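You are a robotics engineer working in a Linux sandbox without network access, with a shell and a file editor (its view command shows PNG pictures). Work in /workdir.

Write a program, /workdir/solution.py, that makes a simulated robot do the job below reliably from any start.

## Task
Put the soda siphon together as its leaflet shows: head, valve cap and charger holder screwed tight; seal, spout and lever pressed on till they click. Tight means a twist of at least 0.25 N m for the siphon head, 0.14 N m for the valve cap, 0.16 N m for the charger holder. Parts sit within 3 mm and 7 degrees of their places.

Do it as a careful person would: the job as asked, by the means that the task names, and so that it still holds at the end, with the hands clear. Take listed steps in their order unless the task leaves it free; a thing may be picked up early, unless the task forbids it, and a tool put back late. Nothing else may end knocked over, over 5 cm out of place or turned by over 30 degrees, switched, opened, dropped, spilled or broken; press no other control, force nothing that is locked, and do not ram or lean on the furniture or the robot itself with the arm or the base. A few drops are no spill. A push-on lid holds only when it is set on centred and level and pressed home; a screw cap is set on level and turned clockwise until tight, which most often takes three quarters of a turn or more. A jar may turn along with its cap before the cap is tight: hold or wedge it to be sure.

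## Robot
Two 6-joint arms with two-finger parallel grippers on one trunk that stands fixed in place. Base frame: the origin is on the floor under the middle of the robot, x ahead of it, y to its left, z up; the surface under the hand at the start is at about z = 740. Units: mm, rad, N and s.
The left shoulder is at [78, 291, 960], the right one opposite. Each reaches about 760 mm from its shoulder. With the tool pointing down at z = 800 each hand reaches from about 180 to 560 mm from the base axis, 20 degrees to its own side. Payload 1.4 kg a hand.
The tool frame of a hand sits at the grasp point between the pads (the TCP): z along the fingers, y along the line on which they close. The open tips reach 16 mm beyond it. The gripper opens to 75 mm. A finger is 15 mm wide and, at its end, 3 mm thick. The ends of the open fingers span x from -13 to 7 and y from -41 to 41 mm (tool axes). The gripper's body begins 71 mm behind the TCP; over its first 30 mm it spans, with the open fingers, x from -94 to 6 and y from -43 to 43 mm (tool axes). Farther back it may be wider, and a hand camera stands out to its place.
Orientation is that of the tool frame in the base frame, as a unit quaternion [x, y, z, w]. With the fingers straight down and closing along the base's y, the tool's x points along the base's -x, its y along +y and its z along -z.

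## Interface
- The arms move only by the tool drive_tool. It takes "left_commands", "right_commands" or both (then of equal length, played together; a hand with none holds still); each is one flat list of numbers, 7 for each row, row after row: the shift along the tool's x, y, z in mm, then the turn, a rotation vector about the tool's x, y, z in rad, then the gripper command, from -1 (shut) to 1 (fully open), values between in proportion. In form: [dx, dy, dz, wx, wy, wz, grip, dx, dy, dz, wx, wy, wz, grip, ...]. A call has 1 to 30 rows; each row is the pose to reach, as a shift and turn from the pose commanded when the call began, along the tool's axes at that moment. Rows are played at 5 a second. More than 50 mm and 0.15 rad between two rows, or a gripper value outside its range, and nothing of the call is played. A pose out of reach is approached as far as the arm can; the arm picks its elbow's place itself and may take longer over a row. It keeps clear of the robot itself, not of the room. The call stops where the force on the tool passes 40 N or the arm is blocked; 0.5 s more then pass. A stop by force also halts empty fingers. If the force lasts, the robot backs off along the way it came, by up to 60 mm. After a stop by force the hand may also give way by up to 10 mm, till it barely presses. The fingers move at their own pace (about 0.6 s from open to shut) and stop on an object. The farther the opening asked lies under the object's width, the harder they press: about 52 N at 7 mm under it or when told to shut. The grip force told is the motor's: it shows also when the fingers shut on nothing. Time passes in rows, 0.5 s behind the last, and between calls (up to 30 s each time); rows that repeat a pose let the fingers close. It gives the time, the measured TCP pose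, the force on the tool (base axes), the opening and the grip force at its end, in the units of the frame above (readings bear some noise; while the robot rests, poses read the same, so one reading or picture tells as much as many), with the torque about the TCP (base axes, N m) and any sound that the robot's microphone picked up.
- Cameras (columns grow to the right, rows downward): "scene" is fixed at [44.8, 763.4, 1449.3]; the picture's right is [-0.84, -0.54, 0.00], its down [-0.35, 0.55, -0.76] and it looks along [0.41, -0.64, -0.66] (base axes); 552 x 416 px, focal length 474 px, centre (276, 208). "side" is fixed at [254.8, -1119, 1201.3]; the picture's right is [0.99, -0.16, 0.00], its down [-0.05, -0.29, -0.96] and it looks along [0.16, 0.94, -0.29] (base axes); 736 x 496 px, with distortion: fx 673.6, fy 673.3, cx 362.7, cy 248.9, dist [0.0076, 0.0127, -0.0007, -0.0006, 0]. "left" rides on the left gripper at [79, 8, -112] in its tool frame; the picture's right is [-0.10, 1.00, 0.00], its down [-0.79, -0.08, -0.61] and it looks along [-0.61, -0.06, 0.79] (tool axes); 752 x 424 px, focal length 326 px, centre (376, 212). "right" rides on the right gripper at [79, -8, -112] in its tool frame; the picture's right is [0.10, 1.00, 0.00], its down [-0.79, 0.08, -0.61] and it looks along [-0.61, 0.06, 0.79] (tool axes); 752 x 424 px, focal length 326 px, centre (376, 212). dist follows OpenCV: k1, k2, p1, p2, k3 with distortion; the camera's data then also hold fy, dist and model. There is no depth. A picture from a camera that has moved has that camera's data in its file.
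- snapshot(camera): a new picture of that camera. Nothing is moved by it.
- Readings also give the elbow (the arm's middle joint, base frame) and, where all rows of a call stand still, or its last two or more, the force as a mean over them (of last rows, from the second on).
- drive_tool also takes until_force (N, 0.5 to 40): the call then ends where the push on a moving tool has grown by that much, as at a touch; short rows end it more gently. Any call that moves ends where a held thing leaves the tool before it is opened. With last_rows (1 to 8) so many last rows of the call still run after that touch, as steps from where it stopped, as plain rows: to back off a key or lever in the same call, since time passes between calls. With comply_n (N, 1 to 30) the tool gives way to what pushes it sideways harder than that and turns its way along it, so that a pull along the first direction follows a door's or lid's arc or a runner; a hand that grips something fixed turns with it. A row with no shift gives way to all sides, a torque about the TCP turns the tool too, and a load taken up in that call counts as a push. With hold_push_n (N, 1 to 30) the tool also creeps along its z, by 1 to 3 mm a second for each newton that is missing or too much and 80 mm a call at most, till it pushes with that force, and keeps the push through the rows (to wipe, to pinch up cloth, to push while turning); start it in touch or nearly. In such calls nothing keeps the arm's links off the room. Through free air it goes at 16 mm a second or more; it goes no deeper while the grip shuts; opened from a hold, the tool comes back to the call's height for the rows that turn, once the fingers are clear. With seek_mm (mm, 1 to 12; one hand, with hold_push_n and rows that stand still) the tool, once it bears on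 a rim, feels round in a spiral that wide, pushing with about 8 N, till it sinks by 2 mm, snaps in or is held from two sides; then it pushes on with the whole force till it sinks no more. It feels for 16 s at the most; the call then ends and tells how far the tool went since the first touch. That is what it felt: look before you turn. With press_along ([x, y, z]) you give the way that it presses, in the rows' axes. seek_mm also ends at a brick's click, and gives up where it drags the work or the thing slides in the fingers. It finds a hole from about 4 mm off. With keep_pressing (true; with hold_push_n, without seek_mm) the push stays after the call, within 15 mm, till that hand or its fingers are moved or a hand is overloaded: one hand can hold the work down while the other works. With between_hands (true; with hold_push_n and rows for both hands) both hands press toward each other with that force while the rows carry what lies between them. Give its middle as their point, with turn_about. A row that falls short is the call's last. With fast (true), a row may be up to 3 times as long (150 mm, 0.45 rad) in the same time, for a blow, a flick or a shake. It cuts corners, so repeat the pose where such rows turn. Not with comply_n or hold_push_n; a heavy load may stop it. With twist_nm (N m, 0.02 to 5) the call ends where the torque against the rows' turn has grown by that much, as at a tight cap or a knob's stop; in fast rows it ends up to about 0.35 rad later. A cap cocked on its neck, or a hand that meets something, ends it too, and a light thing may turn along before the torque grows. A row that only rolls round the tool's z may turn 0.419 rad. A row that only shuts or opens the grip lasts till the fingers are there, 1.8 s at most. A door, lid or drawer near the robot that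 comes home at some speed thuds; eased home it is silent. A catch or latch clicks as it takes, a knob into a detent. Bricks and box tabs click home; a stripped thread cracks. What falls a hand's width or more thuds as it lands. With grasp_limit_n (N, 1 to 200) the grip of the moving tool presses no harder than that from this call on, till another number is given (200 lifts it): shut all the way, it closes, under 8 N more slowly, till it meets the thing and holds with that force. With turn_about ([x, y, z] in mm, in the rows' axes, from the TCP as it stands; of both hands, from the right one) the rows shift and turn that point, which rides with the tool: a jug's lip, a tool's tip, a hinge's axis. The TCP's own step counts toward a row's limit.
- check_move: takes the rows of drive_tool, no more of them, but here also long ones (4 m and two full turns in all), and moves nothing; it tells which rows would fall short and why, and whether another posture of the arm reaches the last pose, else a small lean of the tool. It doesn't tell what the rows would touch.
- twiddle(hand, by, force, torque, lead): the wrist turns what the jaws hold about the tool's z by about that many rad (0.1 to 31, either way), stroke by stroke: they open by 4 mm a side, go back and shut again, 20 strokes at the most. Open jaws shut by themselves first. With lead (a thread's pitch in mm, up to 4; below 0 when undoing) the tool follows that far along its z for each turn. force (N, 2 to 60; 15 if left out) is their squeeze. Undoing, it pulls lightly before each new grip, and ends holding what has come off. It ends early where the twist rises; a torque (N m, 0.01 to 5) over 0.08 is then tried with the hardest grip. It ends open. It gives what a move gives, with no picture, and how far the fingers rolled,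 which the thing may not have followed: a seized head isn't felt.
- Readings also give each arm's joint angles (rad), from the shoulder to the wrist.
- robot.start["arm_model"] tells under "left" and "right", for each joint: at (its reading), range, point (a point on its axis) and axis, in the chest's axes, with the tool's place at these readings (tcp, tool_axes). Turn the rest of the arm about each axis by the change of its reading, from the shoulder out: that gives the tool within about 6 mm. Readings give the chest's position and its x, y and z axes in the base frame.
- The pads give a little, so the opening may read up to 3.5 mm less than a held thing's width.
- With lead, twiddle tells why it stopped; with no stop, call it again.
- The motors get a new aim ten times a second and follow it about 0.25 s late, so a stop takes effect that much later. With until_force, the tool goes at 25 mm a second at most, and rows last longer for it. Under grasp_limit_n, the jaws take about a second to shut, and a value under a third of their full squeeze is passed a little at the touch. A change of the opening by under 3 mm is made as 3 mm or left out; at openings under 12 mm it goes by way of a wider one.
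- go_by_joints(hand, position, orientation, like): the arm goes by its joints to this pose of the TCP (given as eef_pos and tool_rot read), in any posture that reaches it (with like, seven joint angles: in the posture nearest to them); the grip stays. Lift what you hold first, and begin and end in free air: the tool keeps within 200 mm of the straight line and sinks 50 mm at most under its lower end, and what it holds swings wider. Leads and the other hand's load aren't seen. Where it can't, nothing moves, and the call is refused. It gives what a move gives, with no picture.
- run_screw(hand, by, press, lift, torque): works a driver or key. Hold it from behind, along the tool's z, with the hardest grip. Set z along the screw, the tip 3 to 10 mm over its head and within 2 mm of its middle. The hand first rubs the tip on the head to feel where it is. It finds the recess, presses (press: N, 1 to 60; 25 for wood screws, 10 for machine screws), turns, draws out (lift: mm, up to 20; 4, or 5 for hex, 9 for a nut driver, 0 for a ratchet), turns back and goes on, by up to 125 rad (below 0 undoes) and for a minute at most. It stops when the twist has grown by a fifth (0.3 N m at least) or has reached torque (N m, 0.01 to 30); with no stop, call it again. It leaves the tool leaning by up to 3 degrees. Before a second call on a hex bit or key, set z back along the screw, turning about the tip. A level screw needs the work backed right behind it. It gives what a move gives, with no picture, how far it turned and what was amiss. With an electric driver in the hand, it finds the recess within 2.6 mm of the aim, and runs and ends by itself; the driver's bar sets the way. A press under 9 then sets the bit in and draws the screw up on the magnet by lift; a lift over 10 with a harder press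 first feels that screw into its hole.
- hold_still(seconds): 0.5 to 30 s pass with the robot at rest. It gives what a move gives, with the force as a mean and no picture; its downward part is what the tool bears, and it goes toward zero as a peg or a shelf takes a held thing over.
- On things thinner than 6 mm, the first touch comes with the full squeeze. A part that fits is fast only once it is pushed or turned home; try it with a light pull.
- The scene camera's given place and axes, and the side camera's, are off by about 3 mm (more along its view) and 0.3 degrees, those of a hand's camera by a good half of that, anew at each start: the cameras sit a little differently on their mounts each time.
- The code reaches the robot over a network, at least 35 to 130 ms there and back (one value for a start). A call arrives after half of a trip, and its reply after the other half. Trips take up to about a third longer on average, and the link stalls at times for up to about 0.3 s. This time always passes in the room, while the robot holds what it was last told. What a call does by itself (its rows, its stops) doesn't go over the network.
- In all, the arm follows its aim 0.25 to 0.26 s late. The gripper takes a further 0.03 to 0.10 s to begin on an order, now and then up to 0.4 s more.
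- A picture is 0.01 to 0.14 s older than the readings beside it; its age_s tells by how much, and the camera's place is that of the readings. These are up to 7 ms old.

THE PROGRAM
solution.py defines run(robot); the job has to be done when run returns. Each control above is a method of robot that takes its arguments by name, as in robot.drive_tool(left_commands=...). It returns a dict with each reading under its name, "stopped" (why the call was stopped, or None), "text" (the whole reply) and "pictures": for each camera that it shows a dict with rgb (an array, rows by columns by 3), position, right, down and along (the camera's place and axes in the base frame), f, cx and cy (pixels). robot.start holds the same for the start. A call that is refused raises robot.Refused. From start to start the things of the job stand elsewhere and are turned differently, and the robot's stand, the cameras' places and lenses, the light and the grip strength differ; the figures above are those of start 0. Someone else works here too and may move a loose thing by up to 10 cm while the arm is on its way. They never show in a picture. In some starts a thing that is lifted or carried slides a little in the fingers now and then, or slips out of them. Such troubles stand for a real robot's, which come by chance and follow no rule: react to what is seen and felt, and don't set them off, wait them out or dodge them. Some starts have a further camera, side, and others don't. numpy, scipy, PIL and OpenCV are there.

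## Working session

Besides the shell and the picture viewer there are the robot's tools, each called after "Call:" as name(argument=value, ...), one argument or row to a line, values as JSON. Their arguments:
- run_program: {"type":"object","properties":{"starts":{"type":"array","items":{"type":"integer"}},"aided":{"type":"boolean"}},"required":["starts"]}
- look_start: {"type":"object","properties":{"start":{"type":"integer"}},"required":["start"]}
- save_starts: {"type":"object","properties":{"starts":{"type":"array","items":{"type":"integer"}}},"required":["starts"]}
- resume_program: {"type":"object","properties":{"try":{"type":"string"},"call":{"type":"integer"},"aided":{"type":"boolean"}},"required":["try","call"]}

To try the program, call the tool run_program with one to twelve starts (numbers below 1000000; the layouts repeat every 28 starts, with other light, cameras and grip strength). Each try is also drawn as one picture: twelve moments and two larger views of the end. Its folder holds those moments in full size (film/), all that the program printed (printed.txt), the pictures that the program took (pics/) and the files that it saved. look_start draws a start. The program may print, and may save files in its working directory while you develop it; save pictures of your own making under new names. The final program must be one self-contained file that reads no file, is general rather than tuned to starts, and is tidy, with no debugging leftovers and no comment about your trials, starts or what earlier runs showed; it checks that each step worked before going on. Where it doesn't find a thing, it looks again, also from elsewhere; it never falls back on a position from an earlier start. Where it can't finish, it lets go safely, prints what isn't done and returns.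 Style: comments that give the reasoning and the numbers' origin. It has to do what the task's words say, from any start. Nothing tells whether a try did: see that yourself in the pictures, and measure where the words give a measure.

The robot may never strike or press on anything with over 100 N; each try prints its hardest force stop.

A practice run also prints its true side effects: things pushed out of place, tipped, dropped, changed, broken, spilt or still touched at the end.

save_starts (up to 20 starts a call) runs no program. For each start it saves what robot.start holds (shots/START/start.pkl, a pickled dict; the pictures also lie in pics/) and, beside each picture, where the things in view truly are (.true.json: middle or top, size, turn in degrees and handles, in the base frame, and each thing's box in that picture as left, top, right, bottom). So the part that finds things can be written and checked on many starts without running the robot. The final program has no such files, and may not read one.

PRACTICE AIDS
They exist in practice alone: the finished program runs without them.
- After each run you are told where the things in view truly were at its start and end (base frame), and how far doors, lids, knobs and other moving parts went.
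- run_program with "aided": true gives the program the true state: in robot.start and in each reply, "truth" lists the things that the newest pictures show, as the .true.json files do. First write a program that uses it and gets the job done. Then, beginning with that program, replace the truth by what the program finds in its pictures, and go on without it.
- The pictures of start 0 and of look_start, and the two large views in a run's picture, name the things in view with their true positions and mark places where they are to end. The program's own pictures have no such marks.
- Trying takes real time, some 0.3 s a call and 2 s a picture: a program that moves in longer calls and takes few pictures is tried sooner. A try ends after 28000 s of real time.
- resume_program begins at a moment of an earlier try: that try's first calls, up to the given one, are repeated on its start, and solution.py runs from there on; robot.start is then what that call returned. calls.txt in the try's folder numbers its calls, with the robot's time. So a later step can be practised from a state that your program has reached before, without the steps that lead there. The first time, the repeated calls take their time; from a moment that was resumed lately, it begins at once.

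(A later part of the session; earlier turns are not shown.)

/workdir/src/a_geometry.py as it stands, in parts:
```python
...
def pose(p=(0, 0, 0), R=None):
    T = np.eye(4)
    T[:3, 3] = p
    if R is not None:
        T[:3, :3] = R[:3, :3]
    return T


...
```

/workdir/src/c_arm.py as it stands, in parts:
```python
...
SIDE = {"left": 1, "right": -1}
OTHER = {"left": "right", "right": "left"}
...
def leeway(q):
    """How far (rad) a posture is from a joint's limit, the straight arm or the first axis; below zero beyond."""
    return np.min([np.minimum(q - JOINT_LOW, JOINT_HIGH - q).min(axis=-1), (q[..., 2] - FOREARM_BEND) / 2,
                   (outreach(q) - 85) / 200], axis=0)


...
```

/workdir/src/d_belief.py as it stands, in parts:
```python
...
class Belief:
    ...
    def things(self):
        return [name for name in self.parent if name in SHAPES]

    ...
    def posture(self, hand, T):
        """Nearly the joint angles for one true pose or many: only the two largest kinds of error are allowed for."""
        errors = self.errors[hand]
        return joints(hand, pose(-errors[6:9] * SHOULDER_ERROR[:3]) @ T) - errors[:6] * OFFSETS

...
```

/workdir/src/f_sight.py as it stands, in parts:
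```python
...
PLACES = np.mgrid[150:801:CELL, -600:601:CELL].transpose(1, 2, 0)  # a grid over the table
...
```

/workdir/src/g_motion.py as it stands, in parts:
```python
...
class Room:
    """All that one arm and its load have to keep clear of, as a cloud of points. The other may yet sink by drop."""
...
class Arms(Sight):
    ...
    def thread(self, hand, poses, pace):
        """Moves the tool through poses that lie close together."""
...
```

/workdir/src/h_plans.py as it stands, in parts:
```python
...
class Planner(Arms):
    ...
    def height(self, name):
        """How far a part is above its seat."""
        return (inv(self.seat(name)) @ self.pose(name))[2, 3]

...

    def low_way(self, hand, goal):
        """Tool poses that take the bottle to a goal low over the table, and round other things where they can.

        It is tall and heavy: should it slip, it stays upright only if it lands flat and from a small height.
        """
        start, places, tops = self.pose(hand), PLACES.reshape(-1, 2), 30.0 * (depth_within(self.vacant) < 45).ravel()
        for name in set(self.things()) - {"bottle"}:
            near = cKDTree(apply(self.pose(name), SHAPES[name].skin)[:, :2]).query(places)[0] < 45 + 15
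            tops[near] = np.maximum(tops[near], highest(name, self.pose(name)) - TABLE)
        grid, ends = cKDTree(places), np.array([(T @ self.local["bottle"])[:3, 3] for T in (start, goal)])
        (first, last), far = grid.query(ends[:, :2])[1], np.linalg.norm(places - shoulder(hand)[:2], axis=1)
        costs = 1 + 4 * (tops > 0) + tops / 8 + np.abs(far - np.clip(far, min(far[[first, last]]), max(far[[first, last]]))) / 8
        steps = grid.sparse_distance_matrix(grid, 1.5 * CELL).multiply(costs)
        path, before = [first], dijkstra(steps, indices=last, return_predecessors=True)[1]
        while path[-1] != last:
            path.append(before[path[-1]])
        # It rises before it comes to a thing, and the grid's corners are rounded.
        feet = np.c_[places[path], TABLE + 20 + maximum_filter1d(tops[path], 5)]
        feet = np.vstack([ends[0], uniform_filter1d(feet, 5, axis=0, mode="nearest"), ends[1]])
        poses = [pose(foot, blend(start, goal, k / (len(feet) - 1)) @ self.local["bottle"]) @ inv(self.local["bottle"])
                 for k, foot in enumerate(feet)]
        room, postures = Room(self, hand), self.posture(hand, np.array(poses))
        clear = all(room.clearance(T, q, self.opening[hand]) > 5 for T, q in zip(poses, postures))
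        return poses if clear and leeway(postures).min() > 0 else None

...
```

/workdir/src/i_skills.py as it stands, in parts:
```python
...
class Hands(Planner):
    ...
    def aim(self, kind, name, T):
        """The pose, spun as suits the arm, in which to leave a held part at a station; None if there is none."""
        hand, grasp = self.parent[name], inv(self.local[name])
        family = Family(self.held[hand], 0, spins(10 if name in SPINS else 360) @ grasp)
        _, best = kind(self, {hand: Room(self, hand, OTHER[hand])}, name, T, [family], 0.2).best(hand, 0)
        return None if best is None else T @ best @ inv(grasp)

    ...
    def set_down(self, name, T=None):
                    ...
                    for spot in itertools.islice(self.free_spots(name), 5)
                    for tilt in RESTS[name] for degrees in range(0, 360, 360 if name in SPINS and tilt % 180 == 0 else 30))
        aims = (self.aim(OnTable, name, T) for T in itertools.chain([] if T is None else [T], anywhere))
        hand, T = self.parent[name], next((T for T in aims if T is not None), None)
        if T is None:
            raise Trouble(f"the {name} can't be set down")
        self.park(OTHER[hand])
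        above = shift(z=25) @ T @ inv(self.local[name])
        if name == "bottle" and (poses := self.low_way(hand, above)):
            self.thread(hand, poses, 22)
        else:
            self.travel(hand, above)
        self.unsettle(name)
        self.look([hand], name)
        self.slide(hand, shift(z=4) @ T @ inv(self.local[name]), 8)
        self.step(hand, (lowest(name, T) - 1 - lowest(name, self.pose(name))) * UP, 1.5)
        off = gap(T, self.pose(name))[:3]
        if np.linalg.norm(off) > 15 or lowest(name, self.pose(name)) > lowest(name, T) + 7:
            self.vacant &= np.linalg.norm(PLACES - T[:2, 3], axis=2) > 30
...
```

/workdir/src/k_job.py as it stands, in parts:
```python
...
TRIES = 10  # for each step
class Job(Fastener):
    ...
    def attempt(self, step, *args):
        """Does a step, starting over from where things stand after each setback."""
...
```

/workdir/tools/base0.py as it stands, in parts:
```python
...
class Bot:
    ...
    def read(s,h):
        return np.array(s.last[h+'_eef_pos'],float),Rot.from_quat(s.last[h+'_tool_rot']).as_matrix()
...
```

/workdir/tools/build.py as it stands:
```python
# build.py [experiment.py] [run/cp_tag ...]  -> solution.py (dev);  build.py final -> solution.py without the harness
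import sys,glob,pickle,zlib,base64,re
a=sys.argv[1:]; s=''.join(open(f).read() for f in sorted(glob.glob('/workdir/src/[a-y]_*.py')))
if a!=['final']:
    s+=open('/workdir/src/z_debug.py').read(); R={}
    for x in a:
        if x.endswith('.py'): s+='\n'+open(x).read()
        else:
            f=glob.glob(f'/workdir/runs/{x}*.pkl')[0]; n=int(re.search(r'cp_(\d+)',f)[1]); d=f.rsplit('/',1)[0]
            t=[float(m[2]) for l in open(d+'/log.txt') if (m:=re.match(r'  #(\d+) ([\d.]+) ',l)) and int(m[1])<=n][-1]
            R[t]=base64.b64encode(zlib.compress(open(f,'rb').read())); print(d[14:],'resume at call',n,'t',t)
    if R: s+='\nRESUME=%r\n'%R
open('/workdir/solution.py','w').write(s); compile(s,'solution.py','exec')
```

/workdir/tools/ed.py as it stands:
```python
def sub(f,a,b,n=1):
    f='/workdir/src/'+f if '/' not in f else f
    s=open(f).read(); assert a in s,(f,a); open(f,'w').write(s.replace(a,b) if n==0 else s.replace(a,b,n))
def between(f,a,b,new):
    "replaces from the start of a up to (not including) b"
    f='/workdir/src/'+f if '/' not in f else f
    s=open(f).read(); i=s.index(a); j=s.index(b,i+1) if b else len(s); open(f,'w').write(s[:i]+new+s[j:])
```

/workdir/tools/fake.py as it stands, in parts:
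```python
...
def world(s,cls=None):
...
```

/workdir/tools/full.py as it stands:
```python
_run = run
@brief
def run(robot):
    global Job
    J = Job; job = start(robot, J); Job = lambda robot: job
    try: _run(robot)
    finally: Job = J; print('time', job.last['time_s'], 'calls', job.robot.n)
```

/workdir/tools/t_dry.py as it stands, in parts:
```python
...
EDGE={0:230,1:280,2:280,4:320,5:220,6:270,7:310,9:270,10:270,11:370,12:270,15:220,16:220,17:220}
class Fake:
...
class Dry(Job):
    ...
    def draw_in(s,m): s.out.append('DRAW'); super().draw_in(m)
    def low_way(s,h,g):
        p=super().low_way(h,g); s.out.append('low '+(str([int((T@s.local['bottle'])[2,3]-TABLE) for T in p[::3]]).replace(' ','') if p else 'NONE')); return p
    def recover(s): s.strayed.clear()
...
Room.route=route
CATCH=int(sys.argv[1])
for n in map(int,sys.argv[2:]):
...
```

```bash
cd /workdir && export OPENBLAS_NUM_THREADS=1 && python - <<'E'
exec(open('tools/ed.py').read())
sub('h_plans.py','''    def low_way(self, hand, goal):
        """Tool poses that take the bottle to a goal low over the table, and round other things where they can.

        It is tall and heavy: should it slip, it stays upright only if it lands flat and from a small height.
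        """''','''    def low_way(self, hand, goal, shun):
        """Tool poses that take the bottle to a goal low over the table, and round other things as far as it shuns them.

        It is tall and heavy: should it slip, it stays upright only if it lands flat and from a small height.
        """''')
sub('h_plans.py','''        costs = 1 + 4 * (tops > 0) + tops / 8 + np.abs(far - np.clip(far, min(far[[first, last]]), max(far[[first, last]]))) / 8
''','''        costs = 1 + shun * (4 * (tops > 0) + tops / 8) + np.abs(far - np.clip(far, *sorted(far[[first, last]]))) / 8
''')
sub('i_skills.py','''        if name == "bottle" and (poses := self.low_way(hand, above)):
            self.thread(hand, poses, 22)
''','''        ways = (self.low_way(hand, above, shun) for shun in (1, 0.25, 0) if name == "bottle")
        if poses := next(filter(None, ways), None):
            self.thread(hand, poses, 22)
''')
E
sed -i 's/def low_way(s,h,g):/def low_way(s,h,g,k):/; s/p=super().low_way(h,g);/p=super().low_way(h,g,k);/' tools/t_dry.py
cat > tools/t_low.py <<'E'
src=open('/workdir/tools/t_dry.py').read()
exec(src[:src.index('CATCH=int')])
for n in map(int,sys.argv[1:]):
    w=world(n,Dry); t0=time.time(); w.out=[]; w.force={h:np.zeros(3) for h in SIDE}
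    for h in SIDE: w.errors[h][:]=0
    near=min(w.pose(m)[0,3] for m in w.things()); w.vacant=PLACES[...,0]>EDGE.get(n,max(near-70,200)); w.robot=Fake(w); TRIES=3
    p0=w.pose('bottle')[:2,3].round()
    w.attempt(w.move_bottle)
    print(n,p0,*w.out,w.pose('bottle')[:2,3].round(),f'{time.time()-t0:.0f}s',flush=True)
E
(timeout 560 python tools/t_low.py 0 1 2 3 4 5 6 7 8 9 10 11 12 13 > /tmp/d1.txt 2>&1 &) ; timeout 560 python tools/t_low.py 14 15 16 17 18 19 20 21 22 23 24 25 26 27 > /tmp/d2.txt 2>&1; sleep 20; cat /tmp/d1.txt /tmp/d2.txt
```

```text
0 [414. 175.] bot l1.1/20 low NONE low NONE low NONE [390. 150.] 5s
1 [ 635. -179.] bot r1.7/40 low NONE low [24,20,26,35,39,51,55,55,50,32,21,20,24] [350. -40.] 11s
2 [377. 214.] bot l0.8/10 low [25,20,20,20,20,20] [350.  70.] 2s
3 [605. 203.] bot l1.5/30 low [25,20,20,20,20,20,26,35,35,36,39,40,40,40,35,23] [300. -80.] 2s
4 [531. 369.] bot l1.2/20 low [25,20,32,51,51,51,51,51,41,35,35,29,20,20,20,20,20] [390. -80.] 2s
5 [497.  18.] bot l1.3/30 low [25,20,20,20,20,24] [370. 100.] 2s
6 [680. 222.] bot l2.2/50 low [25,20,21,27,29,29,29,25,20,45,84,53,32,32,32,25,24] [ 340. -120.] 2s
7 [643.  29.] bot l2.3/50 low [25,20,22,25,25,25,25,25,22,20] [380. 190.] 2s
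8 [659. 134.] bot l2.2/50 low [25,20,20,20,20,20,20,20,20,20,20,20,20] [300.  50.] 10s
9 [574. 187.] bot l1.3/30 low [25,20,21,27,29,27,21,24] [410. 150.] 5s
10 [591. 180.] bot l1.4/30 low [24,20,20,26,35,35,35,35,32,24] [340.  60.] 2s
11 [630. -14.] bot r2.2/50 low [25,20,20,20,20,20,20,24] [440. -60.] 2s
12 [609.  30.] bot l2.2/50 low [24,20,26,35,35,35,35,35,29,20] [340.  20.] 2s
13 [ 512. -115.] bot r1.0/20 low [24,20,20,20,20,20,20,20,20,20,20,20,24] [ 270. -200.] 7s
14 [524.  27.] bot l1.3/30 low [24,30,32,32,30,28,33,35,34,30] [270. -50.] 3s
15 [577. 164.] bot l1.3/30 low [24,20,20,20,20,20,20,24] [390. 180.] 4s
16 [601. 138.] bot l1.7/40 low [25,20,20,26,35,35,35,35,26,41,55,55,55,55,48,27] [ 300. -240.] 4s
17 [498.  81.] bot l1.0/20 low [25,20,20,20,20,20,20,25] [310.  40.] 2s
18 [ 649. -155.] bot r2.1/40 low [25,27,48,55,55,48,27,20,20,20,20,20] [360. -80.] 2s
19 [369. 155.] bot l0.8/10 low [24,20,20,20] [330.  70.] 2s
20 [515. -28.] bot l1.7/40 low [24,20,20,20,20,22,41,51,46,31,25,22,24] [320. 270.] 3s
21 [554. 108.] bot l1.3/30 low [25,20,20,20,20,28,35,34,32,37,36,24] [ 320. -170.] 11s
22 [375. 145.] bot l2.3/20 low [25,20] [350. 150.] 3s
23 [486. 132.] bot l1.0/20 low [25,20,20] [430. 130.] 10s
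24 [ 549. -136.] bot r1.3/30 low [25,20,20,26,35,26,20,20,20] [310. -30.] 2s
25 [552.  27.] bot l1.7/40 low [24,20,20,20,20,21,27,29,23] [310.  90.] 3s
26 [ 523. -126.] bot r1.1/20 low [24,20,20,20,20,20,20,23,29,23] [300.  10.] 3s
27 [374. 200.] bot l0.8/10 low [25,20,20,25] [370. 130.] 2s
```

```bash
cd /workdir && export OPENBLAS_NUM_THREADS=1 && cat > /tmp/t.py <<'E'
src=open('/workdir/tools/t_dry.py').read()
exec(src[:src.index('CATCH=int')])
_cl=Room.clearance
for n in [0]:
    w=world(n,Dry); t0=time.time(); w.out=[]; w.force={h:np.zeros(3) for h in SIDE}
    for h in SIDE: w.errors[h][:]=0
    near=min(w.pose(m)[0,3] for m in w.things()); w.vacant=PLACES[...,0]>EDGE.get(n,max(near-70,200)); w.robot=Fake(w); TRIES=3
    _lw=Planner.low_way
    def lw(s,h,g,k):
        rec=[]
        def cl(r,T,q,o,travelling=False):
            c=_cl(r,T,q,o,travelling); rec.append((T[:3,3].round().tolist(),round(c,1),round(float(leeway(q)),2))); return 99
        Room.clearance=cl
        try: p=_lw(s,h,g,k)
        finally: Room.clearance=_cl
        if min(r[1] for r in rec)<=5 or min(r[2] for r in rec)<=0:
            for r in rec: print('    ',r)
        print(s.q[h], s.posture(h,g))
        return _lw(s,h,g,k)
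    Planner.low_way=lw
    w.attempt(w.move_bottle); Planner.low_way=_lw
    print(n,w.out,w.pose('bottle')[:2,3].round(),flush=True)
E
python /tmp/t.py 2>&1 | head -20
```

```text
     ([412.0, 172.0, 946.0], 14.0, 0.4)
     ([403.0, 173.0, 941.0], 14.0, -0.15)
     ([399.0, 168.0, 941.0], 14.0, -0.74)
     ([395.0, 164.0, 941.0], 14.0, -0.82)
     ([392.0, 159.0, 941.0], 14.0, -0.22)
     ([390.0, 153.0, 946.0], 14.0, 0.33)
[ 0.61  0.32  1.69  1.1   1.92 -1.66] [0.15 0.24 1.79 1.06 1.23 1.73]
     ([412.0, 172.0, 946.0], 14.0, 0.4)
     ([403.0, 173.0, 941.0], 14.0, -0.15)
     ([399.0, 168.0, 941.0], 14.0, -0.74)
     ([395.0, 164.0, 941.0], 14.0, -0.82)
     ([392.0, 159.0, 941.0], 14.0, -0.22)
     ([390.0, 153.0, 946.0], 14.0, 0.33)
[ 0.61  0.32  1.69  1.1   1.92 -1.66] [0.15 0.24 1.79 1.06 1.23 1.73]
     ([412.0, 172.0, 946.0], 14.0, 0.4)
     ([403.0, 173.0, 941.0], 14.0, -0.15)
     ([399.0, 168.0, 941.0], 14.0, -0.74)
     ([395.0, 164.0, 941.0], 14.0, -0.82)
     ([392.0, 159.0, 941.0], 14.0, -0.22)
     ([390.0, 153.0, 946.0], 14.0, 0.33)
```

```bash
cd /workdir && export OPENBLAS_NUM_THREADS=1 && python - <<'E'
exec(open('tools/ed.py').read())
sub('i_skills.py','''        _, best = kind(self, {hand: Room(self, hand, OTHER[hand])}, name, T, [family], 0.2).best(hand, 0)
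''','''        station = kind(self, {hand: Room(self, hand, OTHER[hand])}, name, T, [family], 0.2)
        station.costs[hand] += np.abs(self.posture(hand, T @ family.poses) - self.q[hand]).max(axis=1) / 5
        _, best = station.best(hand, 0)
''')
E
(timeout 560 python tools/t_low.py 0 1 2 3 4 5 6 7 8 9 10 11 12 13 > /tmp/d1.txt 2>&1 &) ; timeout 560 python tools/t_low.py 14 15 16 17 18 19 20 21 22 23 24 25 26 27 > /tmp/d2.txt 2>&1; sleep 10; cat /tmp/d1.txt /tmp/d2.txt | grep -c NONE;  grep NONE /tmp/d1.txt /tmp/d2.txt; head -1 /tmp/d1.txt; (timeout 400 python tools/t_dry.py 0 0 16 > /tmp/d1.txt 2>&1 &) ; timeout 400 python tools/t_dry.py 0 23 20 > /tmp/d2.txt 2>&1; sleep 5; grep -v route /tmp/d1.txt /tmp/d2.txt
```

```text
1
/tmp/d1.txt:1 [ 635. -179.] bot r1.7/40 low NONE low [24,20,26,35,39,51,55,55,50,32,21,20,24] [350. -40.] 10s
0 [414. 175.] bot l1.1/20 low [25,20] [390. 150.] 3s
/tmp/d1.txt:0 bot l1.1/20 | low [25,20]>[390. 150.] | col l2.2/10 | sle l2.9/70 | ris l3.2/130 | ris l2.9/60 | gas l3.1/10 | hea l2.9/30 | pis r3.1/40 | spr l3.8/30 | cap l2.6/30 | turn60 | spo l3.9/70 | sea r4.6/50 | cha l1.3/40 | hol l2.1/90 | lev r2.3/90 cpu 69 robot 1504 calls 968
/tmp/d1.txt:16 bot l1.7/40 | low [25,20,20,26,35,35,35,35,26,41,55,55,55,55,48,27]>[ 300. -240.] | col l2.7/10 | col r2.2/0 | sle l3.1/50 | ris l1.5/90 | ris l3.0/60 | gas l4.0/50 | hea r2.9/30 | pis r3.2/40 | spr r4.1/40 | cap r2.6/30 | spo r4.8/70 | sea r3.9/20 | cha r0.9/20 | hol r1.6/80 | turn150 | lev l2.1/90 cpu 82 robot 1575 calls 993
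/tmp/d2.txt:23 bot l1.0/20 | low [25,20,20]>[430. 130.] | col l8.9/50 | col l2.3/10 | sle r3.1/40 | ris l2.9/60 | gas l3.9/30 | hea r3.4/50 | pis l3.1/50 | spr r4.3/50 | cap l2.8/40 | spo l4.1/50 | sea r4.6/50 | cha l5.0/70 | hol r1.6/80 | lev r2.1/90 cpu 122 robot 1433 calls 957
/tmp/d2.txt:20 bot l1.7/40 | low [24,20,20,20,20,22,41,51,46,31,25,22,24]>[320. 270.] | col l2.2/0 | sle r3.2/60 | ris l2.9/70 | gas l3.3/10 | hea r3.4/60 | pis l2.6/20 | spr l4.4/50 | cap l2.4/20 | turn60 | spo l4.3/60 | sea r2.1/30 | sea l3.9/20 | cha l1.0/20 | hol r1.5/90 | turn30 | lev r2.1/90 cpu 75 robot 1554 calls 982
```

```bash
cd /workdir && python tools/build.py tools/full.py && python -m pyflakes solution.py 2>/dev/null | head; rm -rf /tmp/src_bak10; cp -r src /tmp/src_bak10; df -h /workdir | tail -1; du -sh runs
```

```text
/dev/vda        252G   15G   67G  19% /
13G	runs
```

Call:
run_program(
  starts=[2941,2963,2964,2965,2966,2967,2954,2955,2956,2971],
  aided=true,
)

```text
start 2941: the program ran to its end; ended at 203 s after 68 calls; force stops 0; side effects: none; picture: runs/049_start2941/film.png
truly, at the start (base frame, mm): siphon bottle middle [635.0, -179.0, 832.0], turned 83.0 degrees; neck collar middle [742.0, 85.0, 744.0], turned 178.0 degrees; level sleeve middle [508.0, -121.0, 769.0], turned -152.0 degrees; riser tube middle [402.0, 187.0, 750.0], turned -109.0 degrees; neck gasket middle [402.0, 97.0, 743.0], turned 80.0 degrees; valve piston middle [420.0, -201.0, 758.0], turned 92.0 degrees; valve spring middle [607.0, -40.0, 746.0], turned 52.0 degrees; gas charger middle [504.0, -26.0, 772.0], turned 30.0 degrees; siphon head middle [507.0, -296.0, 771.0], turned -12.0 degrees; valve cap middle [488.0, -182.0, 747.0], turned 117.0 degrees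; inlet seal middle [373.0, -148.0, 745.0], turned -134.0 degrees; charger holder middle [587.0, -401.0, 756.0], turned 97.0 degrees; siphon spout middle [338.0, -243.0, 747.0], turned -103.0 degrees; siphon lever middle [354.0, -383.0, 749.0], turned 81.0 degrees; walnut fudge bar middle [476.0, 460.0, 748.0], turned 4.0 degrees; brown mailer right inner wall middle [434.0, 589.0, 741.0], turned to 0.0 degrees (shut 90.0, open 0.0)
truly, at the end (base frame, mm): siphon bottle middle [338.0, -46.0, 832.0], turned 167.0 degrees; neck collar middle [742.0, 85.0, 744.0], turned 178.0 degrees; level sleeve middle [508.0, -121.0, 769.0], turned -152.0 degrees; riser tube middle [402.0, 187.0, 750.0], turned -109.0 degrees; neck gasket middle [402.0, 97.0, 743.0], turned 80.0 degrees; valve piston middle [420.0, -201.0, 758.0], turned 92.0 degrees; valve spring middle [607.0, -40.0, 746.0], turned 52.0 degrees; gas charger middle [504.0, -26.0, 772.0], turned 30.0 degrees; siphon head middle [507.0, -296.0, 771.0], turned -12.0 degrees; valve cap middle [488.0, -182.0, 747.0], turned 117.0 degrees; inlet seal middle [373.0, -148.0, 745.0], turned -134.0 degrees; charger holder middle [587.0, -401.0, 756.0], turned 97.0 degrees; siphon spout middle [338.0, -243.0, 747.0], turned -103.0 degrees; siphon lever middle [354.0, -383.0, 749.0], turned 81.0 degrees; walnut fudge bar middle [476.0, 460.0, 748.0], turned 4.0 degrees; brown mailer right inner wall middle [434.0, 589.0, 741.0], turned to 0.0 degrees (shut 90.0, open 0.0)
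truly, parts that move: brown mailer right inner wall turns from 90 (shut) to 0 (open) degrees: 0 at the start, 0 to 0 on the way, 0 at the end
Setback: there is no way to take the collar.
Setback: the collar is out of reach.
Setback: the collar is out of reach.
Setback: the collar is out of reach.
Setback: the collar is out of reach.
Setback: the collar is out of reach.
Setback: the collar is out of reach.
Setback: the collar is out of reach.
Setback: the collar is out of reach.
Setback: the collar is out of reach.
Not done: collar, sleeve, riser, gasket, head, piston, spring, cap, spout, seal, charger, holder, lever
time 203.3 calls 68

start 2963: the program ran to its end; ended at 2666 s after 1572 calls; force stops 0; side effects: none; picture: runs/049_start2963/film.png
truly, at the start (base frame, mm): siphon bottle middle [486.0, 132.0, 832.0], turned 9.0 degrees; neck collar middle [707.0, 80.0, 744.0], turned 65.0 degrees; level sleeve middle [604.0, 28.0, 769.0], turned 143.0 degrees; riser tube middle [371.0, 191.0, 750.0], turned -17.0 degrees; neck gasket middle [401.0, 46.0, 743.0], turned 173.0 degrees; valve piston middle [439.0, -219.0, 758.0], turned 38.0 degrees; valve spring middle [549.0, -239.0, 746.0], turned -125.0 degrees; gas charger middle [770.0, 176.0, 772.0], turned -137.0 degrees; siphon head middle [667.0, -117.0, 771.0], turned 133.0 degrees; valve cap middle [538.0, -116.0, 747.0], turned 117.0 degrees; inlet seal middle [633.0, -233.0, 745.0], turned 145.0 degrees; charger holder middle [413.0, -34.0, 756.0], turned 18.0 degrees; siphon spout middle [468.0, -143.0, 747.0], turned -93.0 degrees; siphon lever middle [415.0, -340.0, 749.0], turned 62.0 degrees; draining block middle [626.0, 190.0, 759.0], turned -90.0 degrees; walnut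 fudge bar middle [526.0, 560.0, 748.0], turned 4.0 degrees
truly, at the end (base frame, mm): siphon bottle middle [388.0, -126.0, 832.0], turned -5.0 degrees; neck collar middle [388.0, -126.0, 902.0], turned 57.0 degrees; level sleeve middle [387.0, -126.0, 898.0], turned 79.0 degrees; riser tube middle [387.0, -126.0, 846.0], turned 179.0 degrees; neck gasket middle [387.0, -125.0, 934.0], turned -43.0 degrees; valve piston middle [388.0, -126.0, 969.0], turned 31.0 degrees; valve spring middle [387.0, -126.0, 965.0], turned -100.0 degrees; gas charger middle [401.0, -75.0, 983.0], turned 144.0 degrees; siphon head middle [381.0, -115.0, 942.0], turned 75.0 degrees; valve cap middle [388.0, -126.0, 970.0], turned 127.0 degrees; inlet seal middle [401.0, -76.0, 956.0], turned 141.0 degrees; charger holder middle [401.0, -76.0, 988.0], turned 80.0 degrees; siphon spout middle [373.0, -183.0, 970.0], turned 76.0 degrees; siphon lever middle [390.0, -126.0, 973.0], turned 75.0 degrees; walnut fudge bar middle [526.0, 560.0, 748.0], turned 4.0 degrees; brown mailer right inner wall middle [484.0, 689.0, 741.0], turned to 0.0 degrees (shut 90.0, open 0.0)
truly, parts that move: brown mailer right inner wall turns from 90 (shut) to 0 (open) degrees: 0 at the start, 0 to 0 on the way, 0 at the end
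Setback: the head doesn't go in.
Setback: the spring isn't where it was.
Setback: the left arm can't reach where it should.
The siphon is put together.
time 2666.2 calls 1572

start 2964: the program ran to its end; ended at 2298 s after 1307 calls; force stops 0; side effects: none; picture: runs/049_start2964/film.png
truly, at the start (base frame, mm): siphon bottle middle [549.0, -136.0, 832.0], turned 106.0 degrees; neck collar middle [650.0, -14.0, 744.0], turned -93.0 degrees; level sleeve middle [489.0, -22.0, 769.0], turned -178.0 degrees; riser tube middle [394.0, 211.0, 750.0], turned 67.0 degrees; neck gasket middle [653.0, 100.0, 743.0], turned 89.0 degrees; valve piston middle [451.0, -270.0, 758.0], turned 97.0 degrees; valve spring middle [524.0, -243.0, 746.0], turned -122.0 degrees; gas charger middle [423.0, -212.0, 772.0], turned -125.0 degrees; siphon head middle [463.0, -336.0, 771.0], turned -177.0 degrees; valve cap middle [392.0, -148.0, 747.0], turned 65.0 degrees; inlet seal middle [417.0, -444.0, 745.0], turned -60.0 degrees; charger holder middle [555.0, -489.0, 756.0], turned -159.0 degrees; siphon spout middle [341.0, -224.0, 747.0], turned -73.0 degrees; siphon lever middle [340.0, -398.0, 749.0], turned 62.0 degrees; walnut fudge bar middle [476.0, 460.0, 748.0], turned 4.0 degrees; brown mailer right inner wall middle [434.0, 589.0, 741.0], turned to 0.0 degrees (shut 90.0, open 0.0)
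truly, at the end (base frame, mm): siphon bottle middle [342.0, 64.0, 832.0], turned -45.0 degrees; neck collar middle [342.0, 64.0, 902.0], turned 91.0 degrees; level sleeve middle [342.0, 64.0, 898.0], turned -74.0 degrees; riser tube middle [342.0, 64.0, 846.0], turned 102.0 degrees; neck gasket middle [342.0, 64.0, 934.0], turned -164.0 degrees; valve piston middle [343.0, 64.0, 969.0], turned -81.0 degrees; valve spring middle [342.0, 63.0, 965.0], turned 41.0 degrees; gas charger middle [367.0, 110.0, 983.0], turned -134.0 degrees; siphon head middle [339.0, 76.0, 942.0], turned 62.0 degrees; valve cap middle [342.0, 64.0, 971.0], turned -150.0 degrees; inlet seal middle [367.0, 110.0, 956.0], turned 71.0 degrees; charger holder middle [367.0, 110.0, 988.0], turned -167.0 degrees; siphon spout middle [313.0, 12.0, 970.0], turned 59.0 degrees; siphon lever middle [344.0, 63.0, 973.0], turned 63.0 degrees; walnut fudge bar middle [476.0, 460.0, 748.0], turned 4.0 degrees; brown mailer right inner wall middle [434.0, 589.0, 741.0], turned to 0.0 degrees (shut 90.0, open 0.0)
truly, parts that move: brown mailer right inner wall turns from 90 (shut) to 0 (open) degrees: 0 at the start, 0 to 0 on the way, 0 at the end
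The siphon is put together.
time 2298.3 calls 1307

start 2965: the program ran to its end; ended at 2755 s after 1422 calls; force stops 0; side effects: none; picture: runs/049_start2965/film.png
truly, at the start (base frame, mm): siphon bottle middle [552.0, 27.0, 832.0], turned -102.0 degrees; neck collar middle [317.0, -20.0, 744.0], turned 15.0 degrees; level sleeve middle [401.0, 126.0, 769.0], turned -58.0 degrees; riser tube middle [403.0, 330.0, 750.0], turned -175.0 degrees; neck gasket middle [327.0, 181.0, 743.0], turned -5.0 degrees; valve piston middle [630.0, 19.0, 758.0], turned -163.0 degrees; valve spring middle [555.0, -129.0, 746.0], turned 97.0 degrees; gas charger middle [449.0, 248.0, 772.0], turned 93.0 degrees; siphon head middle [708.0, -266.0, 771.0], turned -132.0 degrees; valve cap middle [458.0, -372.0, 747.0], turned 161.0 degrees; inlet seal middle [317.0, -92.0, 745.0], turned -26.0 degrees; charger holder middle [488.0, -173.0, 756.0], turned 136.0 degrees; siphon spout middle [375.0, -141.0, 747.0], turned -68.0 degrees; siphon lever middle [398.0, -252.0, 749.0], turned 83.0 degrees; draining block middle [526.0, 240.0, 759.0], turned -90.0 degrees; walnut fudge bar middle [426.0, 610.0, 748.0], turned 4.0 degrees
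truly, at the end (base frame, mm): siphon bottle middle [289.0, 89.0, 832.0], turned 66.0 degrees; neck collar middle [289.0, 89.0, 902.0], turned 159.0 degrees; level sleeve middle [288.0, 90.0, 898.0], turned -26.0 degrees; riser tube middle [289.0, 90.0, 846.0], turned 169.0 degrees; neck gasket middle [289.0, 89.0, 934.0], turned 103.0 degrees; valve piston middle [289.0, 89.0, 969.0], turned -115.0 degrees; valve spring middle [289.0, 90.0, 965.0], turned -129.0 degrees; gas charger middle [282.0, 141.0, 983.0], turned 125.0 degrees; siphon head middle [278.0, 98.0, 942.0], turned 97.0 degrees; valve cap middle [289.0, 89.0, 971.0], turned -71.0 degrees; inlet seal middle [282.0, 141.0, 956.0], turned 178.0 degrees; charger holder middle [282.0, 141.0, 988.0], turned -45.0 degrees; siphon spout middle [296.0, 30.0, 970.0], turned 98.0 degrees; siphon lever middle [291.0, 90.0, 973.0], turned 98.0 degrees; walnut fudge bar middle [426.0, 610.0, 748.0], turned 4.0 degrees; draining block middle [526.0, 240.0, 759.0], turned -90.0 degrees
Setback: the spout isn't where it was.
Setback: the spout isn't where it was.
Setback: the left arm can't reach where it should.
Setback: the spout isn't where it was.
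Setback: the spout is nowhere to be seen.
Setback: the spout isn't where it was.
The siphon is put together.
time 2754.7 calls 1422

start 2966: the program ran to its end; ended at 2304 s after 1346 calls; force stops 0; side effects: none; picture: runs/049_start2966/film.png
truly, at the start (base frame, mm): siphon bottle middle [523.0, -126.0, 832.0], turned -96.0 degrees; neck collar middle [369.0, -67.0, 744.0], turned -26.0 degrees; level sleeve middle [490.0, 134.0, 769.0], turned 40.0 degrees; riser tube middle [389.0, 216.0, 750.0], turned -158.0 degrees; neck gasket middle [307.0, 93.0, 743.0], turned 5.0 degrees; valve piston middle [535.0, -404.0, 758.0], turned -93.0 degrees; valve spring middle [366.0, -294.0, 746.0], turned 174.0 degrees; gas charger middle [538.0, -36.0, 772.0], turned 7.0 degrees; siphon head middle [648.0, -350.0, 771.0], turned -58.0 degrees; valve cap middle [670.0, -89.0, 747.0], turned -97.0 degrees; inlet seal middle [546.0, -472.0, 745.0], turned -108.0 degrees; charger holder middle [503.0, -285.0, 756.0], turned -28.0 degrees; siphon spout middle [404.0, -236.0, 747.0], turned -67.0 degrees; siphon lever middle [448.0, -421.0, 749.0], turned 73.0 degrees; walnut fudge bar middle [476.0, 460.0, 748.0], turned 4.0 degrees; brown mailer right inner wall middle [434.0, 589.0, 741.0], turned to 0.0 degrees (shut 90.0, open 0.0)
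truly, at the end (base frame, mm): siphon bottle middle [333.0, 27.0, 832.0], turned -63.0 degrees; neck collar middle [332.0, 27.0, 902.0], turned -74.0 degrees; level sleeve middle [333.0, 27.0, 898.0], turned -18.0 degrees; riser tube middle [334.0, 27.0, 846.0], turned -100.0 degrees; neck gasket middle [333.0, 26.0, 934.0], turned -155.0 degrees; valve piston middle [332.0, 27.0, 969.0], turned -31.0 degrees; valve spring middle [332.0, 27.0, 965.0], turned 144.0 degrees; siphon head middle [340.0, 38.0, 942.0], turned 12.0 degrees; valve cap middle [333.0, 27.0, 971.0], turned -135.0 degrees; inlet seal middle [383.0, 37.0, 956.0], turned 4.0 degrees; charger holder middle [383.0, 37.0, 988.0], turned -179.0 degrees; siphon spout middle [274.0, 15.0, 970.0], turned 10.0 degrees; siphon lever middle [334.0, 25.0, 973.0], turned 13.0 degrees; walnut fudge bar middle [476.0, 460.0, 748.0], turned 4.0 degrees; brown mailer right inner wall middle [434.0, 589.0, 741.0], turned to 0.0 degrees (shut 90.0, open 0.0); brown mailer right front ear middle [348.0, 665.0, 741.0], turned to -0.0 degrees (shut 90.0, open 0.0)
truly, parts that move: brown mailer right inner wall turns from 90 (shut) to 0 (open) degrees: 0 at the start, 0 to 0 on the way, 0 at the end; brown mailer right wall top turns from 90 (shut) to 0 (open) degrees: 0 at the start, 0 to 0 on the way, 0 at the end; brown mailer right front ear turns from 90 (shut) to 0 (open) degrees: -0 at the start, -0 to -0 on the way, -0 at the end
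The siphon is put together.
time 2303.8 calls 1346

start 2967: the program ran to its end; ended at 2596 s after 1574 calls; force stops 0; side effects: none; picture: runs/049_start2967/film.png
truly, at the start (base frame, mm): siphon bottle middle [374.0, 200.0, 832.0], turned 143.0 degrees; neck collar middle [471.0, 56.0, 744.0], turned -81.0 degrees; level sleeve middle [569.0, -3.0, 769.0], turned 60.0 degrees; riser tube middle [484.0, 227.0, 750.0], turned -172.0 degrees; neck gasket middle [687.0, -85.0, 743.0], turned -91.0 degrees; valve piston middle [635.0, -195.0, 758.0], turned 71.0 degrees; valve spring middle [398.0, -145.0, 746.0], turned -40.0 degrees; gas charger middle [550.0, 113.0, 772.0], turned -15.0 degrees; siphon head middle [746.0, -428.0, 771.0], turned -64.0 degrees; valve cap middle [503.0, -341.0, 747.0], turned 165.0 degrees; inlet seal middle [587.0, -366.0, 745.0], turned -78.0 degrees; charger holder middle [458.0, -420.0, 756.0], turned 7.0 degrees; siphon spout middle [521.0, -84.0, 747.0], turned -84.0 degrees; siphon lever middle [529.0, -218.0, 749.0], turned 95.0 degrees; walnut fudge bar middle [526.0, 510.0, 748.0], turned 4.0 degrees; draining block middle [626.0, 140.0, 759.0], turned -90.0 degrees
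truly, at the end (base frame, mm): siphon bottle middle [386.0, 148.0, 832.0], turned -138.0 degrees; neck collar middle [386.0, 148.0, 902.0], turned -17.0 degrees; riser tube middle [385.0, 149.0, 846.0], turned 4.0 degrees; neck gasket middle [386.0, 149.0, 934.0], turned -138.0 degrees; valve piston middle [386.0, 148.0, 969.0], turned -144.0 degrees; valve spring middle [386.0, 148.0, 965.0], turned 85.0 degrees; gas charger middle [384.0, 201.0, 983.0], turned 106.0 degrees; siphon head middle [376.0, 157.0, 942.0], turned 92.0 degrees; valve cap middle [386.0, 148.0, 970.0], turned -2.0 degrees; inlet seal middle [384.0, 200.0, 956.0], turned 105.0 degrees; charger holder middle [384.0, 200.0, 987.0], turned -102.0 degrees; siphon spout middle [389.0, 89.0, 969.0], turned 93.0 degrees; siphon lever middle [388.0, 149.0, 973.0], turned 94.0 degrees; walnut fudge bar middle [526.0, 510.0, 748.0], turned 4.0 degrees; brown mailer right inner wall middle [484.0, 639.0, 741.0], turned to 0.0 degrees (shut 90.0, open 0.0); brown mailer right front ear middle [398.0, 715.0, 741.0], turned to -0.0 degrees (shut 90.0, open 0.0)
truly, parts that move: brown mailer right inner wall turns from 90 (shut) to 0 (open) degrees: 0 at the start, 0 to 0 on the way, 0 at the end; brown mailer right front ear turns from 90 (shut) to 0 (open) degrees: -0 at the start, -0 to -0 on the way, -0 at the end
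Setback: the seal doesn't click.
The siphon is put together.
time 2595.6 calls 1574

start 2954: the program ran to its end; ended at 2780 s after 1543 calls; force stops 0; side effects: none; picture: runs/049_start2954/film.png
truly, at the start (base frame, mm): siphon bottle middle [524.0, 27.0, 832.0], turned 177.0 degrees; neck collar middle [266.0, 54.0, 744.0], turned 100.0 degrees; level sleeve middle [327.0, 254.0, 769.0], turned -139.0 degrees; riser tube middle [418.0, 202.0, 750.0], turned 179.0 degrees; neck gasket middle [348.0, 182.0, 743.0], turned -85.0 degrees; valve piston middle [603.0, 27.0, 758.0], turned 156.0 degrees; valve spring middle [437.0, 14.0, 746.0], turned 3.0 degrees; gas charger middle [362.0, 151.0, 751.0], turned 7.0 degrees; siphon head middle [520.0, -111.0, 771.0], turned -84.0 degrees; valve cap middle [607.0, -93.0, 747.0], turned -106.0 degrees; inlet seal middle [327.0, -2.0, 745.0], turned 0.0 degrees; charger holder middle [477.0, -335.0, 756.0], turned 94.0 degrees; siphon spout middle [309.0, -124.0, 747.0], turned -95.0 degrees; siphon lever middle [315.0, -241.0, 749.0], turned 82.0 degrees; draining block middle [526.0, 240.0, 759.0], turned -90.0 degrees
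truly, at the end (base frame, mm): siphon bottle middle [361.0, 66.0, 832.0], turned -8.0 degrees; neck collar middle [361.0, 66.0, 902.0], turned -159.0 degrees; level sleeve middle [361.0, 66.0, 898.0], turned -75.0 degrees; riser tube middle [362.0, 66.0, 846.0], turned -73.0 degrees; neck gasket middle [361.0, 65.0, 934.0], turned 144.0 degrees; valve piston middle [361.0, 66.0, 969.0], turned -55.0 degrees; valve spring middle [361.0, 66.0, 965.0], turned 129.0 degrees; gas charger middle [378.0, 115.0, 983.0], turned 116.0 degrees; siphon head middle [356.0, 78.0, 942.0], turned 71.0 degrees; valve cap middle [361.0, 66.0, 971.0], turned 65.0 degrees; inlet seal middle [378.0, 115.0, 956.0], turned -15.0 degrees; charger holder middle [378.0, 115.0, 988.0], turned -176.0 degrees; siphon spout middle [342.0, 10.0, 970.0], turned 70.0 degrees; siphon lever middle [363.0, 65.0, 973.0], turned 72.0 degrees; walnut fudge bar middle [426.0, 610.0, 748.0], turned 4.0 degrees; draining block middle [526.0, 240.0, 759.0], turned -90.0 degrees
Setback: the seal isn't where it was.
Setback: the charger isn't where it was.
The siphon is put together.
time 2780.3 calls 1543

start 2955: the program ran to its end; ended at 3486 s after 1843 calls; force stops 0; side effects: none; picture: runs/049_start2955/film.png
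truly, at the start (base frame, mm): siphon bottle middle [577.0, 164.0, 832.0], turned 42.0 degrees; neck collar middle [374.0, 511.0, 744.0], turned -135.0 degrees; level sleeve middle [674.0, 346.0, 769.0], turned 62.0 degrees; riser tube middle [391.0, 85.0, 750.0], turned -110.0 degrees; neck gasket middle [288.0, 177.0, 743.0], turned 6.0 degrees; valve piston middle [306.0, 306.0, 758.0], turned -24.0 degrees; valve spring middle [401.0, 267.0, 746.0], turned 61.0 degrees; gas charger middle [608.0, 340.0, 772.0], turned -55.0 degrees; siphon head middle [592.0, -219.0, 771.0], turned 82.0 degrees; valve cap middle [414.0, -259.0, 747.0], turned 129.0 degrees; inlet seal middle [453.0, -63.0, 745.0], turned 33.0 degrees; charger holder middle [551.0, -51.0, 756.0], turned -35.0 degrees; siphon spout middle [319.0, -12.0, 747.0], turned -65.0 degrees; siphon lever middle [287.0, -158.0, 749.0], turned 116.0 degrees; walnut fudge bar middle [426.0, 710.0, 748.0], turned 4.0 degrees; draining block middle [526.0, 340.0, 759.0], turned -90.0 degrees
truly, at the end (base frame, mm): siphon bottle middle [479.0, 79.0, 788.0], turned -72.0 degrees; neck collar middle [547.0, 105.0, 772.0], turned 111.0 degrees; level sleeve middle [540.0, 102.0, 775.0], turned -72.0 degrees; riser tube middle [491.0, 84.0, 786.0], turned -81.0 degrees; neck gasket middle [572.0, 116.0, 768.0], turned 110.0 degrees; valve piston middle [605.0, 127.0, 759.0], turned -147.0 degrees; valve spring middle [602.0, 126.0, 760.0], turned 121.0 degrees; gas charger middle [600.0, 182.0, 761.0], turned -49.0 degrees; siphon head middle [578.0, 126.0, 776.0], turned 110.0 degrees; valve cap middle [605.0, 128.0, 760.0], turned 79.0 degrees; inlet seal middle [574.0, 171.0, 768.0], turned -115.0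 degrees; charger holder middle [603.0, 183.0, 761.0], turned -78.0 degrees; siphon spout middle [625.0, 72.0, 756.0], turned 110.0 degrees; siphon lever middle [287.0, -158.0, 749.0], turned 116.0 degrees; draining block middle [526.0, 340.0, 759.0], turned -90.0 degrees; walnut fudge bar middle [426.0, 710.0, 748.0], turned 4.0 degrees
Setback: the head doesn't go in.
Setback: the spring isn't where it was.
Setback: the bottle isn't where it was.
Setback: the bottle isn't where it was.
Setback: the bottle is nowhere to be seen.
Setback: the bottle is nowhere to be seen.
Setback: the bottle is nowhere to be seen.
Setback: the bottle is nowhere to be seen.
Setback: the bottle is nowhere to be seen.
Setback: the bottle is nowhere to be seen.
Setback: the bottle is nowhere to be seen.
Setback: the bottle is nowhere to be seen.
Not done: holder, lever
time 3486.4 calls 1843

start 2956: the program ran to its end; ended at 2625 s after 1512 calls; force stops 0; side effects: none; picture: runs/049_start2956/film.png
truly, at the start (base frame, mm): siphon bottle middle [601.0, 138.0, 832.0], turned -106.0 degrees; neck collar middle [447.0, 420.0, 744.0], turned 75.0 degrees; level sleeve middle [309.0, 470.0, 769.0], turned -70.0 degrees; riser tube middle [380.0, 287.0, 750.0], turned -95.0 degrees; neck gasket middle [360.0, 475.0, 743.0], turned 135.0 degrees; valve piston middle [263.0, -144.0, 758.0], turned -153.0 degrees; valve spring middle [504.0, 144.0, 746.0], turned 119.0 degrees; gas charger middle [268.0, 141.0, 772.0], turned 167.0 degrees; siphon head middle [412.0, 186.0, 771.0], turned 28.0 degrees; valve cap middle [559.0, -34.0, 747.0], turned -138.0 degrees; inlet seal middle [503.0, -218.0, 745.0], turned -108.0 degrees; charger holder middle [395.0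, -146.0, 756.0], turned -168.0 degrees; siphon spout middle [330.0, 38.0, 747.0], turned -103.0 degrees; siphon lever middle [425.0, -35.0, 749.0], turned 52.0 degrees; draining block middle [526.0, 340.0, 759.0], turned -90.0 degrees
truly, at the end (base frame, mm): siphon bottle middle [294.0, -55.0, 832.0], turned -143.0 degrees; neck collar middle [294.0, -55.0, 902.0], turned -13.0 degrees; level sleeve middle [294.0, -55.0, 898.0], turned -61.0 degrees; riser tube middle [294.0, -55.0, 846.0], turned 91.0 degrees; neck gasket middle [294.0, -54.0, 934.0], turned -117.0 degrees; valve piston middle [294.0, -55.0, 969.0], turned -180.0 degrees; valve spring middle [294.0, -55.0, 965.0], turned 64.0 degrees; gas charger middle [307.0, -106.0, 983.0], turned 142.0 degrees; siphon head middle [305.0, -62.0, 942.0], turned -76.0 degrees; valve cap middle [294.0, -55.0, 971.0], turned 155.0 degrees; inlet seal middle [307.0, -106.0, 956.0], turned -85.0 degrees; charger holder middle [307.0, -106.0, 988.0], turned 155.0 degrees; siphon spout middle [280.0, 2.0, 970.0], turned -76.0 degrees; siphon lever middle [292.0, -56.0, 973.0], turned -76.0 degrees; draining block middle [526.0, 340.0, 759.0], turned -90.0 degrees; walnut fudge bar middle [426.0, 710.0, 748.0], turned 4.0 degrees
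Setback: the sleeve isn't where it was.
The siphon is put together.
time 2625.0 calls 1512

start 2971: the program ran to its end; ended at 2671 s after 1298 calls; force stops 0; side effects: sf bulb on the floor; picture: runs/049_start2971/film.png
truly, at the start (base frame, mm): siphon bottle middle [605.0, 203.0, 832.0], turned 122.0 degrees; neck collar middle [450.0, 470.0, 744.0], turned 38.0 degrees; level sleeve middle [373.0, 455.0, 769.0], turned 174.0 degrees; riser tube middle [426.0, 222.0, 750.0], turned -44.0 degrees; neck gasket middle [667.0, 449.0, 743.0], turned 153.0 degrees; valve piston middle [700.0, 101.0, 758.0], turned -125.0 degrees; valve spring middle [317.0, 50.0, 746.0], turned 180.0 degrees; gas charger middle [317.0, 111.0, 772.0], turned 67.0 degrees; siphon head middle [472.0, 85.0, 771.0], turned 66.0 degrees; valve cap middle [506.0, -65.0, 747.0], turned 46.0 degrees; inlet seal middle [306.0, 194.0, 745.0], turned 24.0 degrees; charger holder middle [663.0, -96.0, 756.0], turned 49.0 degrees; siphon spout middle [375.0, 5.0, 747.0], turned -75.0 degrees; siphon lever middle [418.0, -119.0, 749.0], turned 104.0 degrees
truly, at the end (base frame, mm): siphon bottle middle [355.0, 263.0, 832.0], turned 55.0 degrees; neck collar middle [356.0, 263.0, 902.0], turned 43.0 degrees; level sleeve middle [356.0, 263.0, 898.0], turned 166.0 degrees; riser tube middle [355.0, 263.0, 846.0], turned 37.0 degrees; neck gasket middle [356.0, 263.0, 934.0], turned -176.0 degrees; valve piston middle [355.0, 263.0, 969.0], turned -164.0 degrees; gas charger middle [283.0, 172.0, 9.0], turned 64.0 degrees; siphon head middle [344.0, 270.0, 942.0], turned 104.0 degrees; valve cap middle [355.0, 263.0, 971.0], turned 90.0 degrees; inlet seal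 middle [343.0, 313.0, 956.0], turned 72.0 degrees; charger holder middle [663.0, -96.0, 756.0], turned 49.0 degrees; siphon spout middle [370.0, 205.0, 970.0], turned 104.0 degrees; siphon lever middle [418.0, -119.0, 749.0], turned 104.0 degrees; draining block middle [576.0, 390.0, 759.0], turned -90.0 degrees
Setback: the gasket isn't where it was.
Setback: the spring isn't where it was.
Setback: the seal isn't where it was.
Setback: the charger isn't where it was.
Setback: the charger is nowhere to be seen.
Setback: the charger is nowhere to be seen.
Setback: the charger is nowhere to be seen.
Setback: the charger is nowhere to be seen.
Setback: the charger is nowhere to be seen.
Setback: the charger is nowhere to be seen.
Setback: the charger is nowhere to be seen.
Setback: the charger is nowhere to be seen.
Setback: the charger is nowhere to be seen.
Not done: charger, holder, lever
time 2670.6 calls 1298
```

```bash
cd /workdir; cat tools/st.sh tools/lg.sh; grep -n -E '^(>>|!!|<<|PECK|CHECK)' runs/049_start2955/log.txt | sed -n '/mount charger/,$p' | cut -c1-220 | head -70
```

```text
#!/bin/bash
# st.sh RUN 'from pattern' 'to pattern' [lines] : steps, pecks and looks
grep -E '^(>>|<<|!!|PECK)|look|heard|stopped' runs/$1*/log.txt | sed -E 's/ +/ /g; s/\[ /[/g; s/ sd \[.*//; s/ (blo|lea|hol|sea|cap|lev|pis|col|hea|ris|gas)\b//g; s/aim \[[^]]*\] //' | awk -v a="$2" -v b="$3" '$0~a{p=1} $0~b{p=0} p' | cut -c1-${5:-140} | head -${4:-40}
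#!/bin/bash
# lg.sh RUN from to : compact log
awk -v a=$2 -v b=$3 '{if (match($0,/^  #[0-9]+/)) n=substr($0,4,RLENGTH-3)+0; if (n>=a && n<=b) print}' /workdir/runs/$1*/log.txt | sed -E 's/ +/ /g; s/\[ /[/g; s/ drive//; s/ sd \[.*//; s/(seen)( (block|leaflet))*/\1/' | cut -c1-${4:-170}
1644:>> mount charger
1645:>> orient charger
1646:>> pick charger
1668:>> carry charger
1671:>> watch left 24.00309671852881
1676:CHECKPOINT 1443_insert_charger 1443
1677:>> insert charger
1690:PECK charger False aim [0. 0.] from [ 1.46 -0.25 14.94 -0.34 -0.06] to [ 0.21 -0.53  9.98 -0.1  -0.19]
1709:PECK charger False aim [-0.13  0.11] from [-0.14  0.61 14.33  0.2   0.06] to [0.38 0.24 0.51 0.3  0.04]
1712:>> release charger
1715:>> sits charger
1718:<< sits True False
1719:<< release charger [ 0.4  0.2  0.5  0.2 -0.1] yaw -135.8 {'charger': ([353.0, 200.0, 983.0], [951.0, 1015.0], 0, -54.0), 'head': ([384.0, 169.0, 942.0], [911.0, 973.0], 0, 147.0)}
1720:CHECKPOINT 1479_mount_holder 1479
1721:>> mount holder
1722:>> orient holder
1723:>> pick holder
1741:>> carry holder
1745:>> watch left 77.90400489093315
1748:CHECKPOINT 1501_insert_holder 1501
1749:>> insert holder
1781:PECK holder False aim [0. 0.] from [ 0.29 -0.64 68.41 -0.06  0.19] to [ 0.67  0.32  9.79 -0.13  0.84]
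1793:PECK holder False aim [-0.13  0.11] from [ 0.94  0.52 23.57  0.15 -0.12] to [ 0.59 -1.47  8.94 -0.51  1.03]
1807:PECK holder False aim [ 0.02 -0.24] from [-0.14  0.09 20.55  0.01 -0.32] to [ 0.67 -2.16  8.88  0.01  0.59]
1810:>> watch left 73.91150966997475 True
1838:PECK holder False aim [0.18 0.23] from [-0.09  0.38 67.38  0.12  0.32] to [-0.56 -0.53  6.7  -0.26  0.92]
1852:PECK holder True aim [-0.33 -0.06] from [-2.02 -0.39 20.08  0.08 -0.2 ] to [-0.61 -0.37  6.53  0.22  0.05]
1867:PECK holder True aim [ 0.32 -0.2 ] from [-0.14 -0.68 21.56 -0.11 -0.09] to [-0.38 -0.64  6.47 -0.01  0.11]
1870:>> release holder
1873:>> sits holder
1876:<< sits True False
1877:<< release holder [0.3 0.2 6.7 0.8 0.2] yaw -152.0 {'holder': ([352.0, 200.0, 994.0], [957.0, 1030.0], 0, -5.0), 'head': ([383.0, 169.0, 942.0], [911.0, 973.0], 0, 148.0)}
1878:CHECKPOINT 1618_screw_holder 1618
1879:>> screw holder
2004:>> tighten left 0.16
2015:<< tighten (14.31521839488536, False) False
2022:!! screw the bottle isn't where it was
2023:!! mount the bottle isn't where it was
2024:>> back_off
2027:>> recover
2028:>> seek bottle
2029:>> inspect bottle
2038:CHECKPOINT 1766_mount_holder 1766
2039:>> mount holder
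2040:CHECKPOINT 1766_screw_holder 1766
2041:>> screw holder
2062:!! screw the bottle isn't where it was
2063:!! mount the bottle isn't where it was
2064:>> back_off
2067:>> recover
2068:>> seek bottle
2069:>> inspect bottle
2076:!! seek the bottle is nowhere to be seen
2077:!! recover the bottle is nowhere to be seen
2078:>> back_off
2080:>> recover
2081:>> seek bottle
2082:>> inspect bottle
2090:!! seek the bottle is nowhere to be seen
2091:!! recover the bottle is nowhere to be seen
2092:>> back_off
2094:>> recover
2095:>> seek bottle
2096:>> inspect bottle
2102:!! seek the bottle is nowhere to be seen
2103:!! recover the bottle is nowhere to be seen
2104:>> back_off
2106:>> recover
2107:>> seek bottle
2108:>> inspect bottle
```

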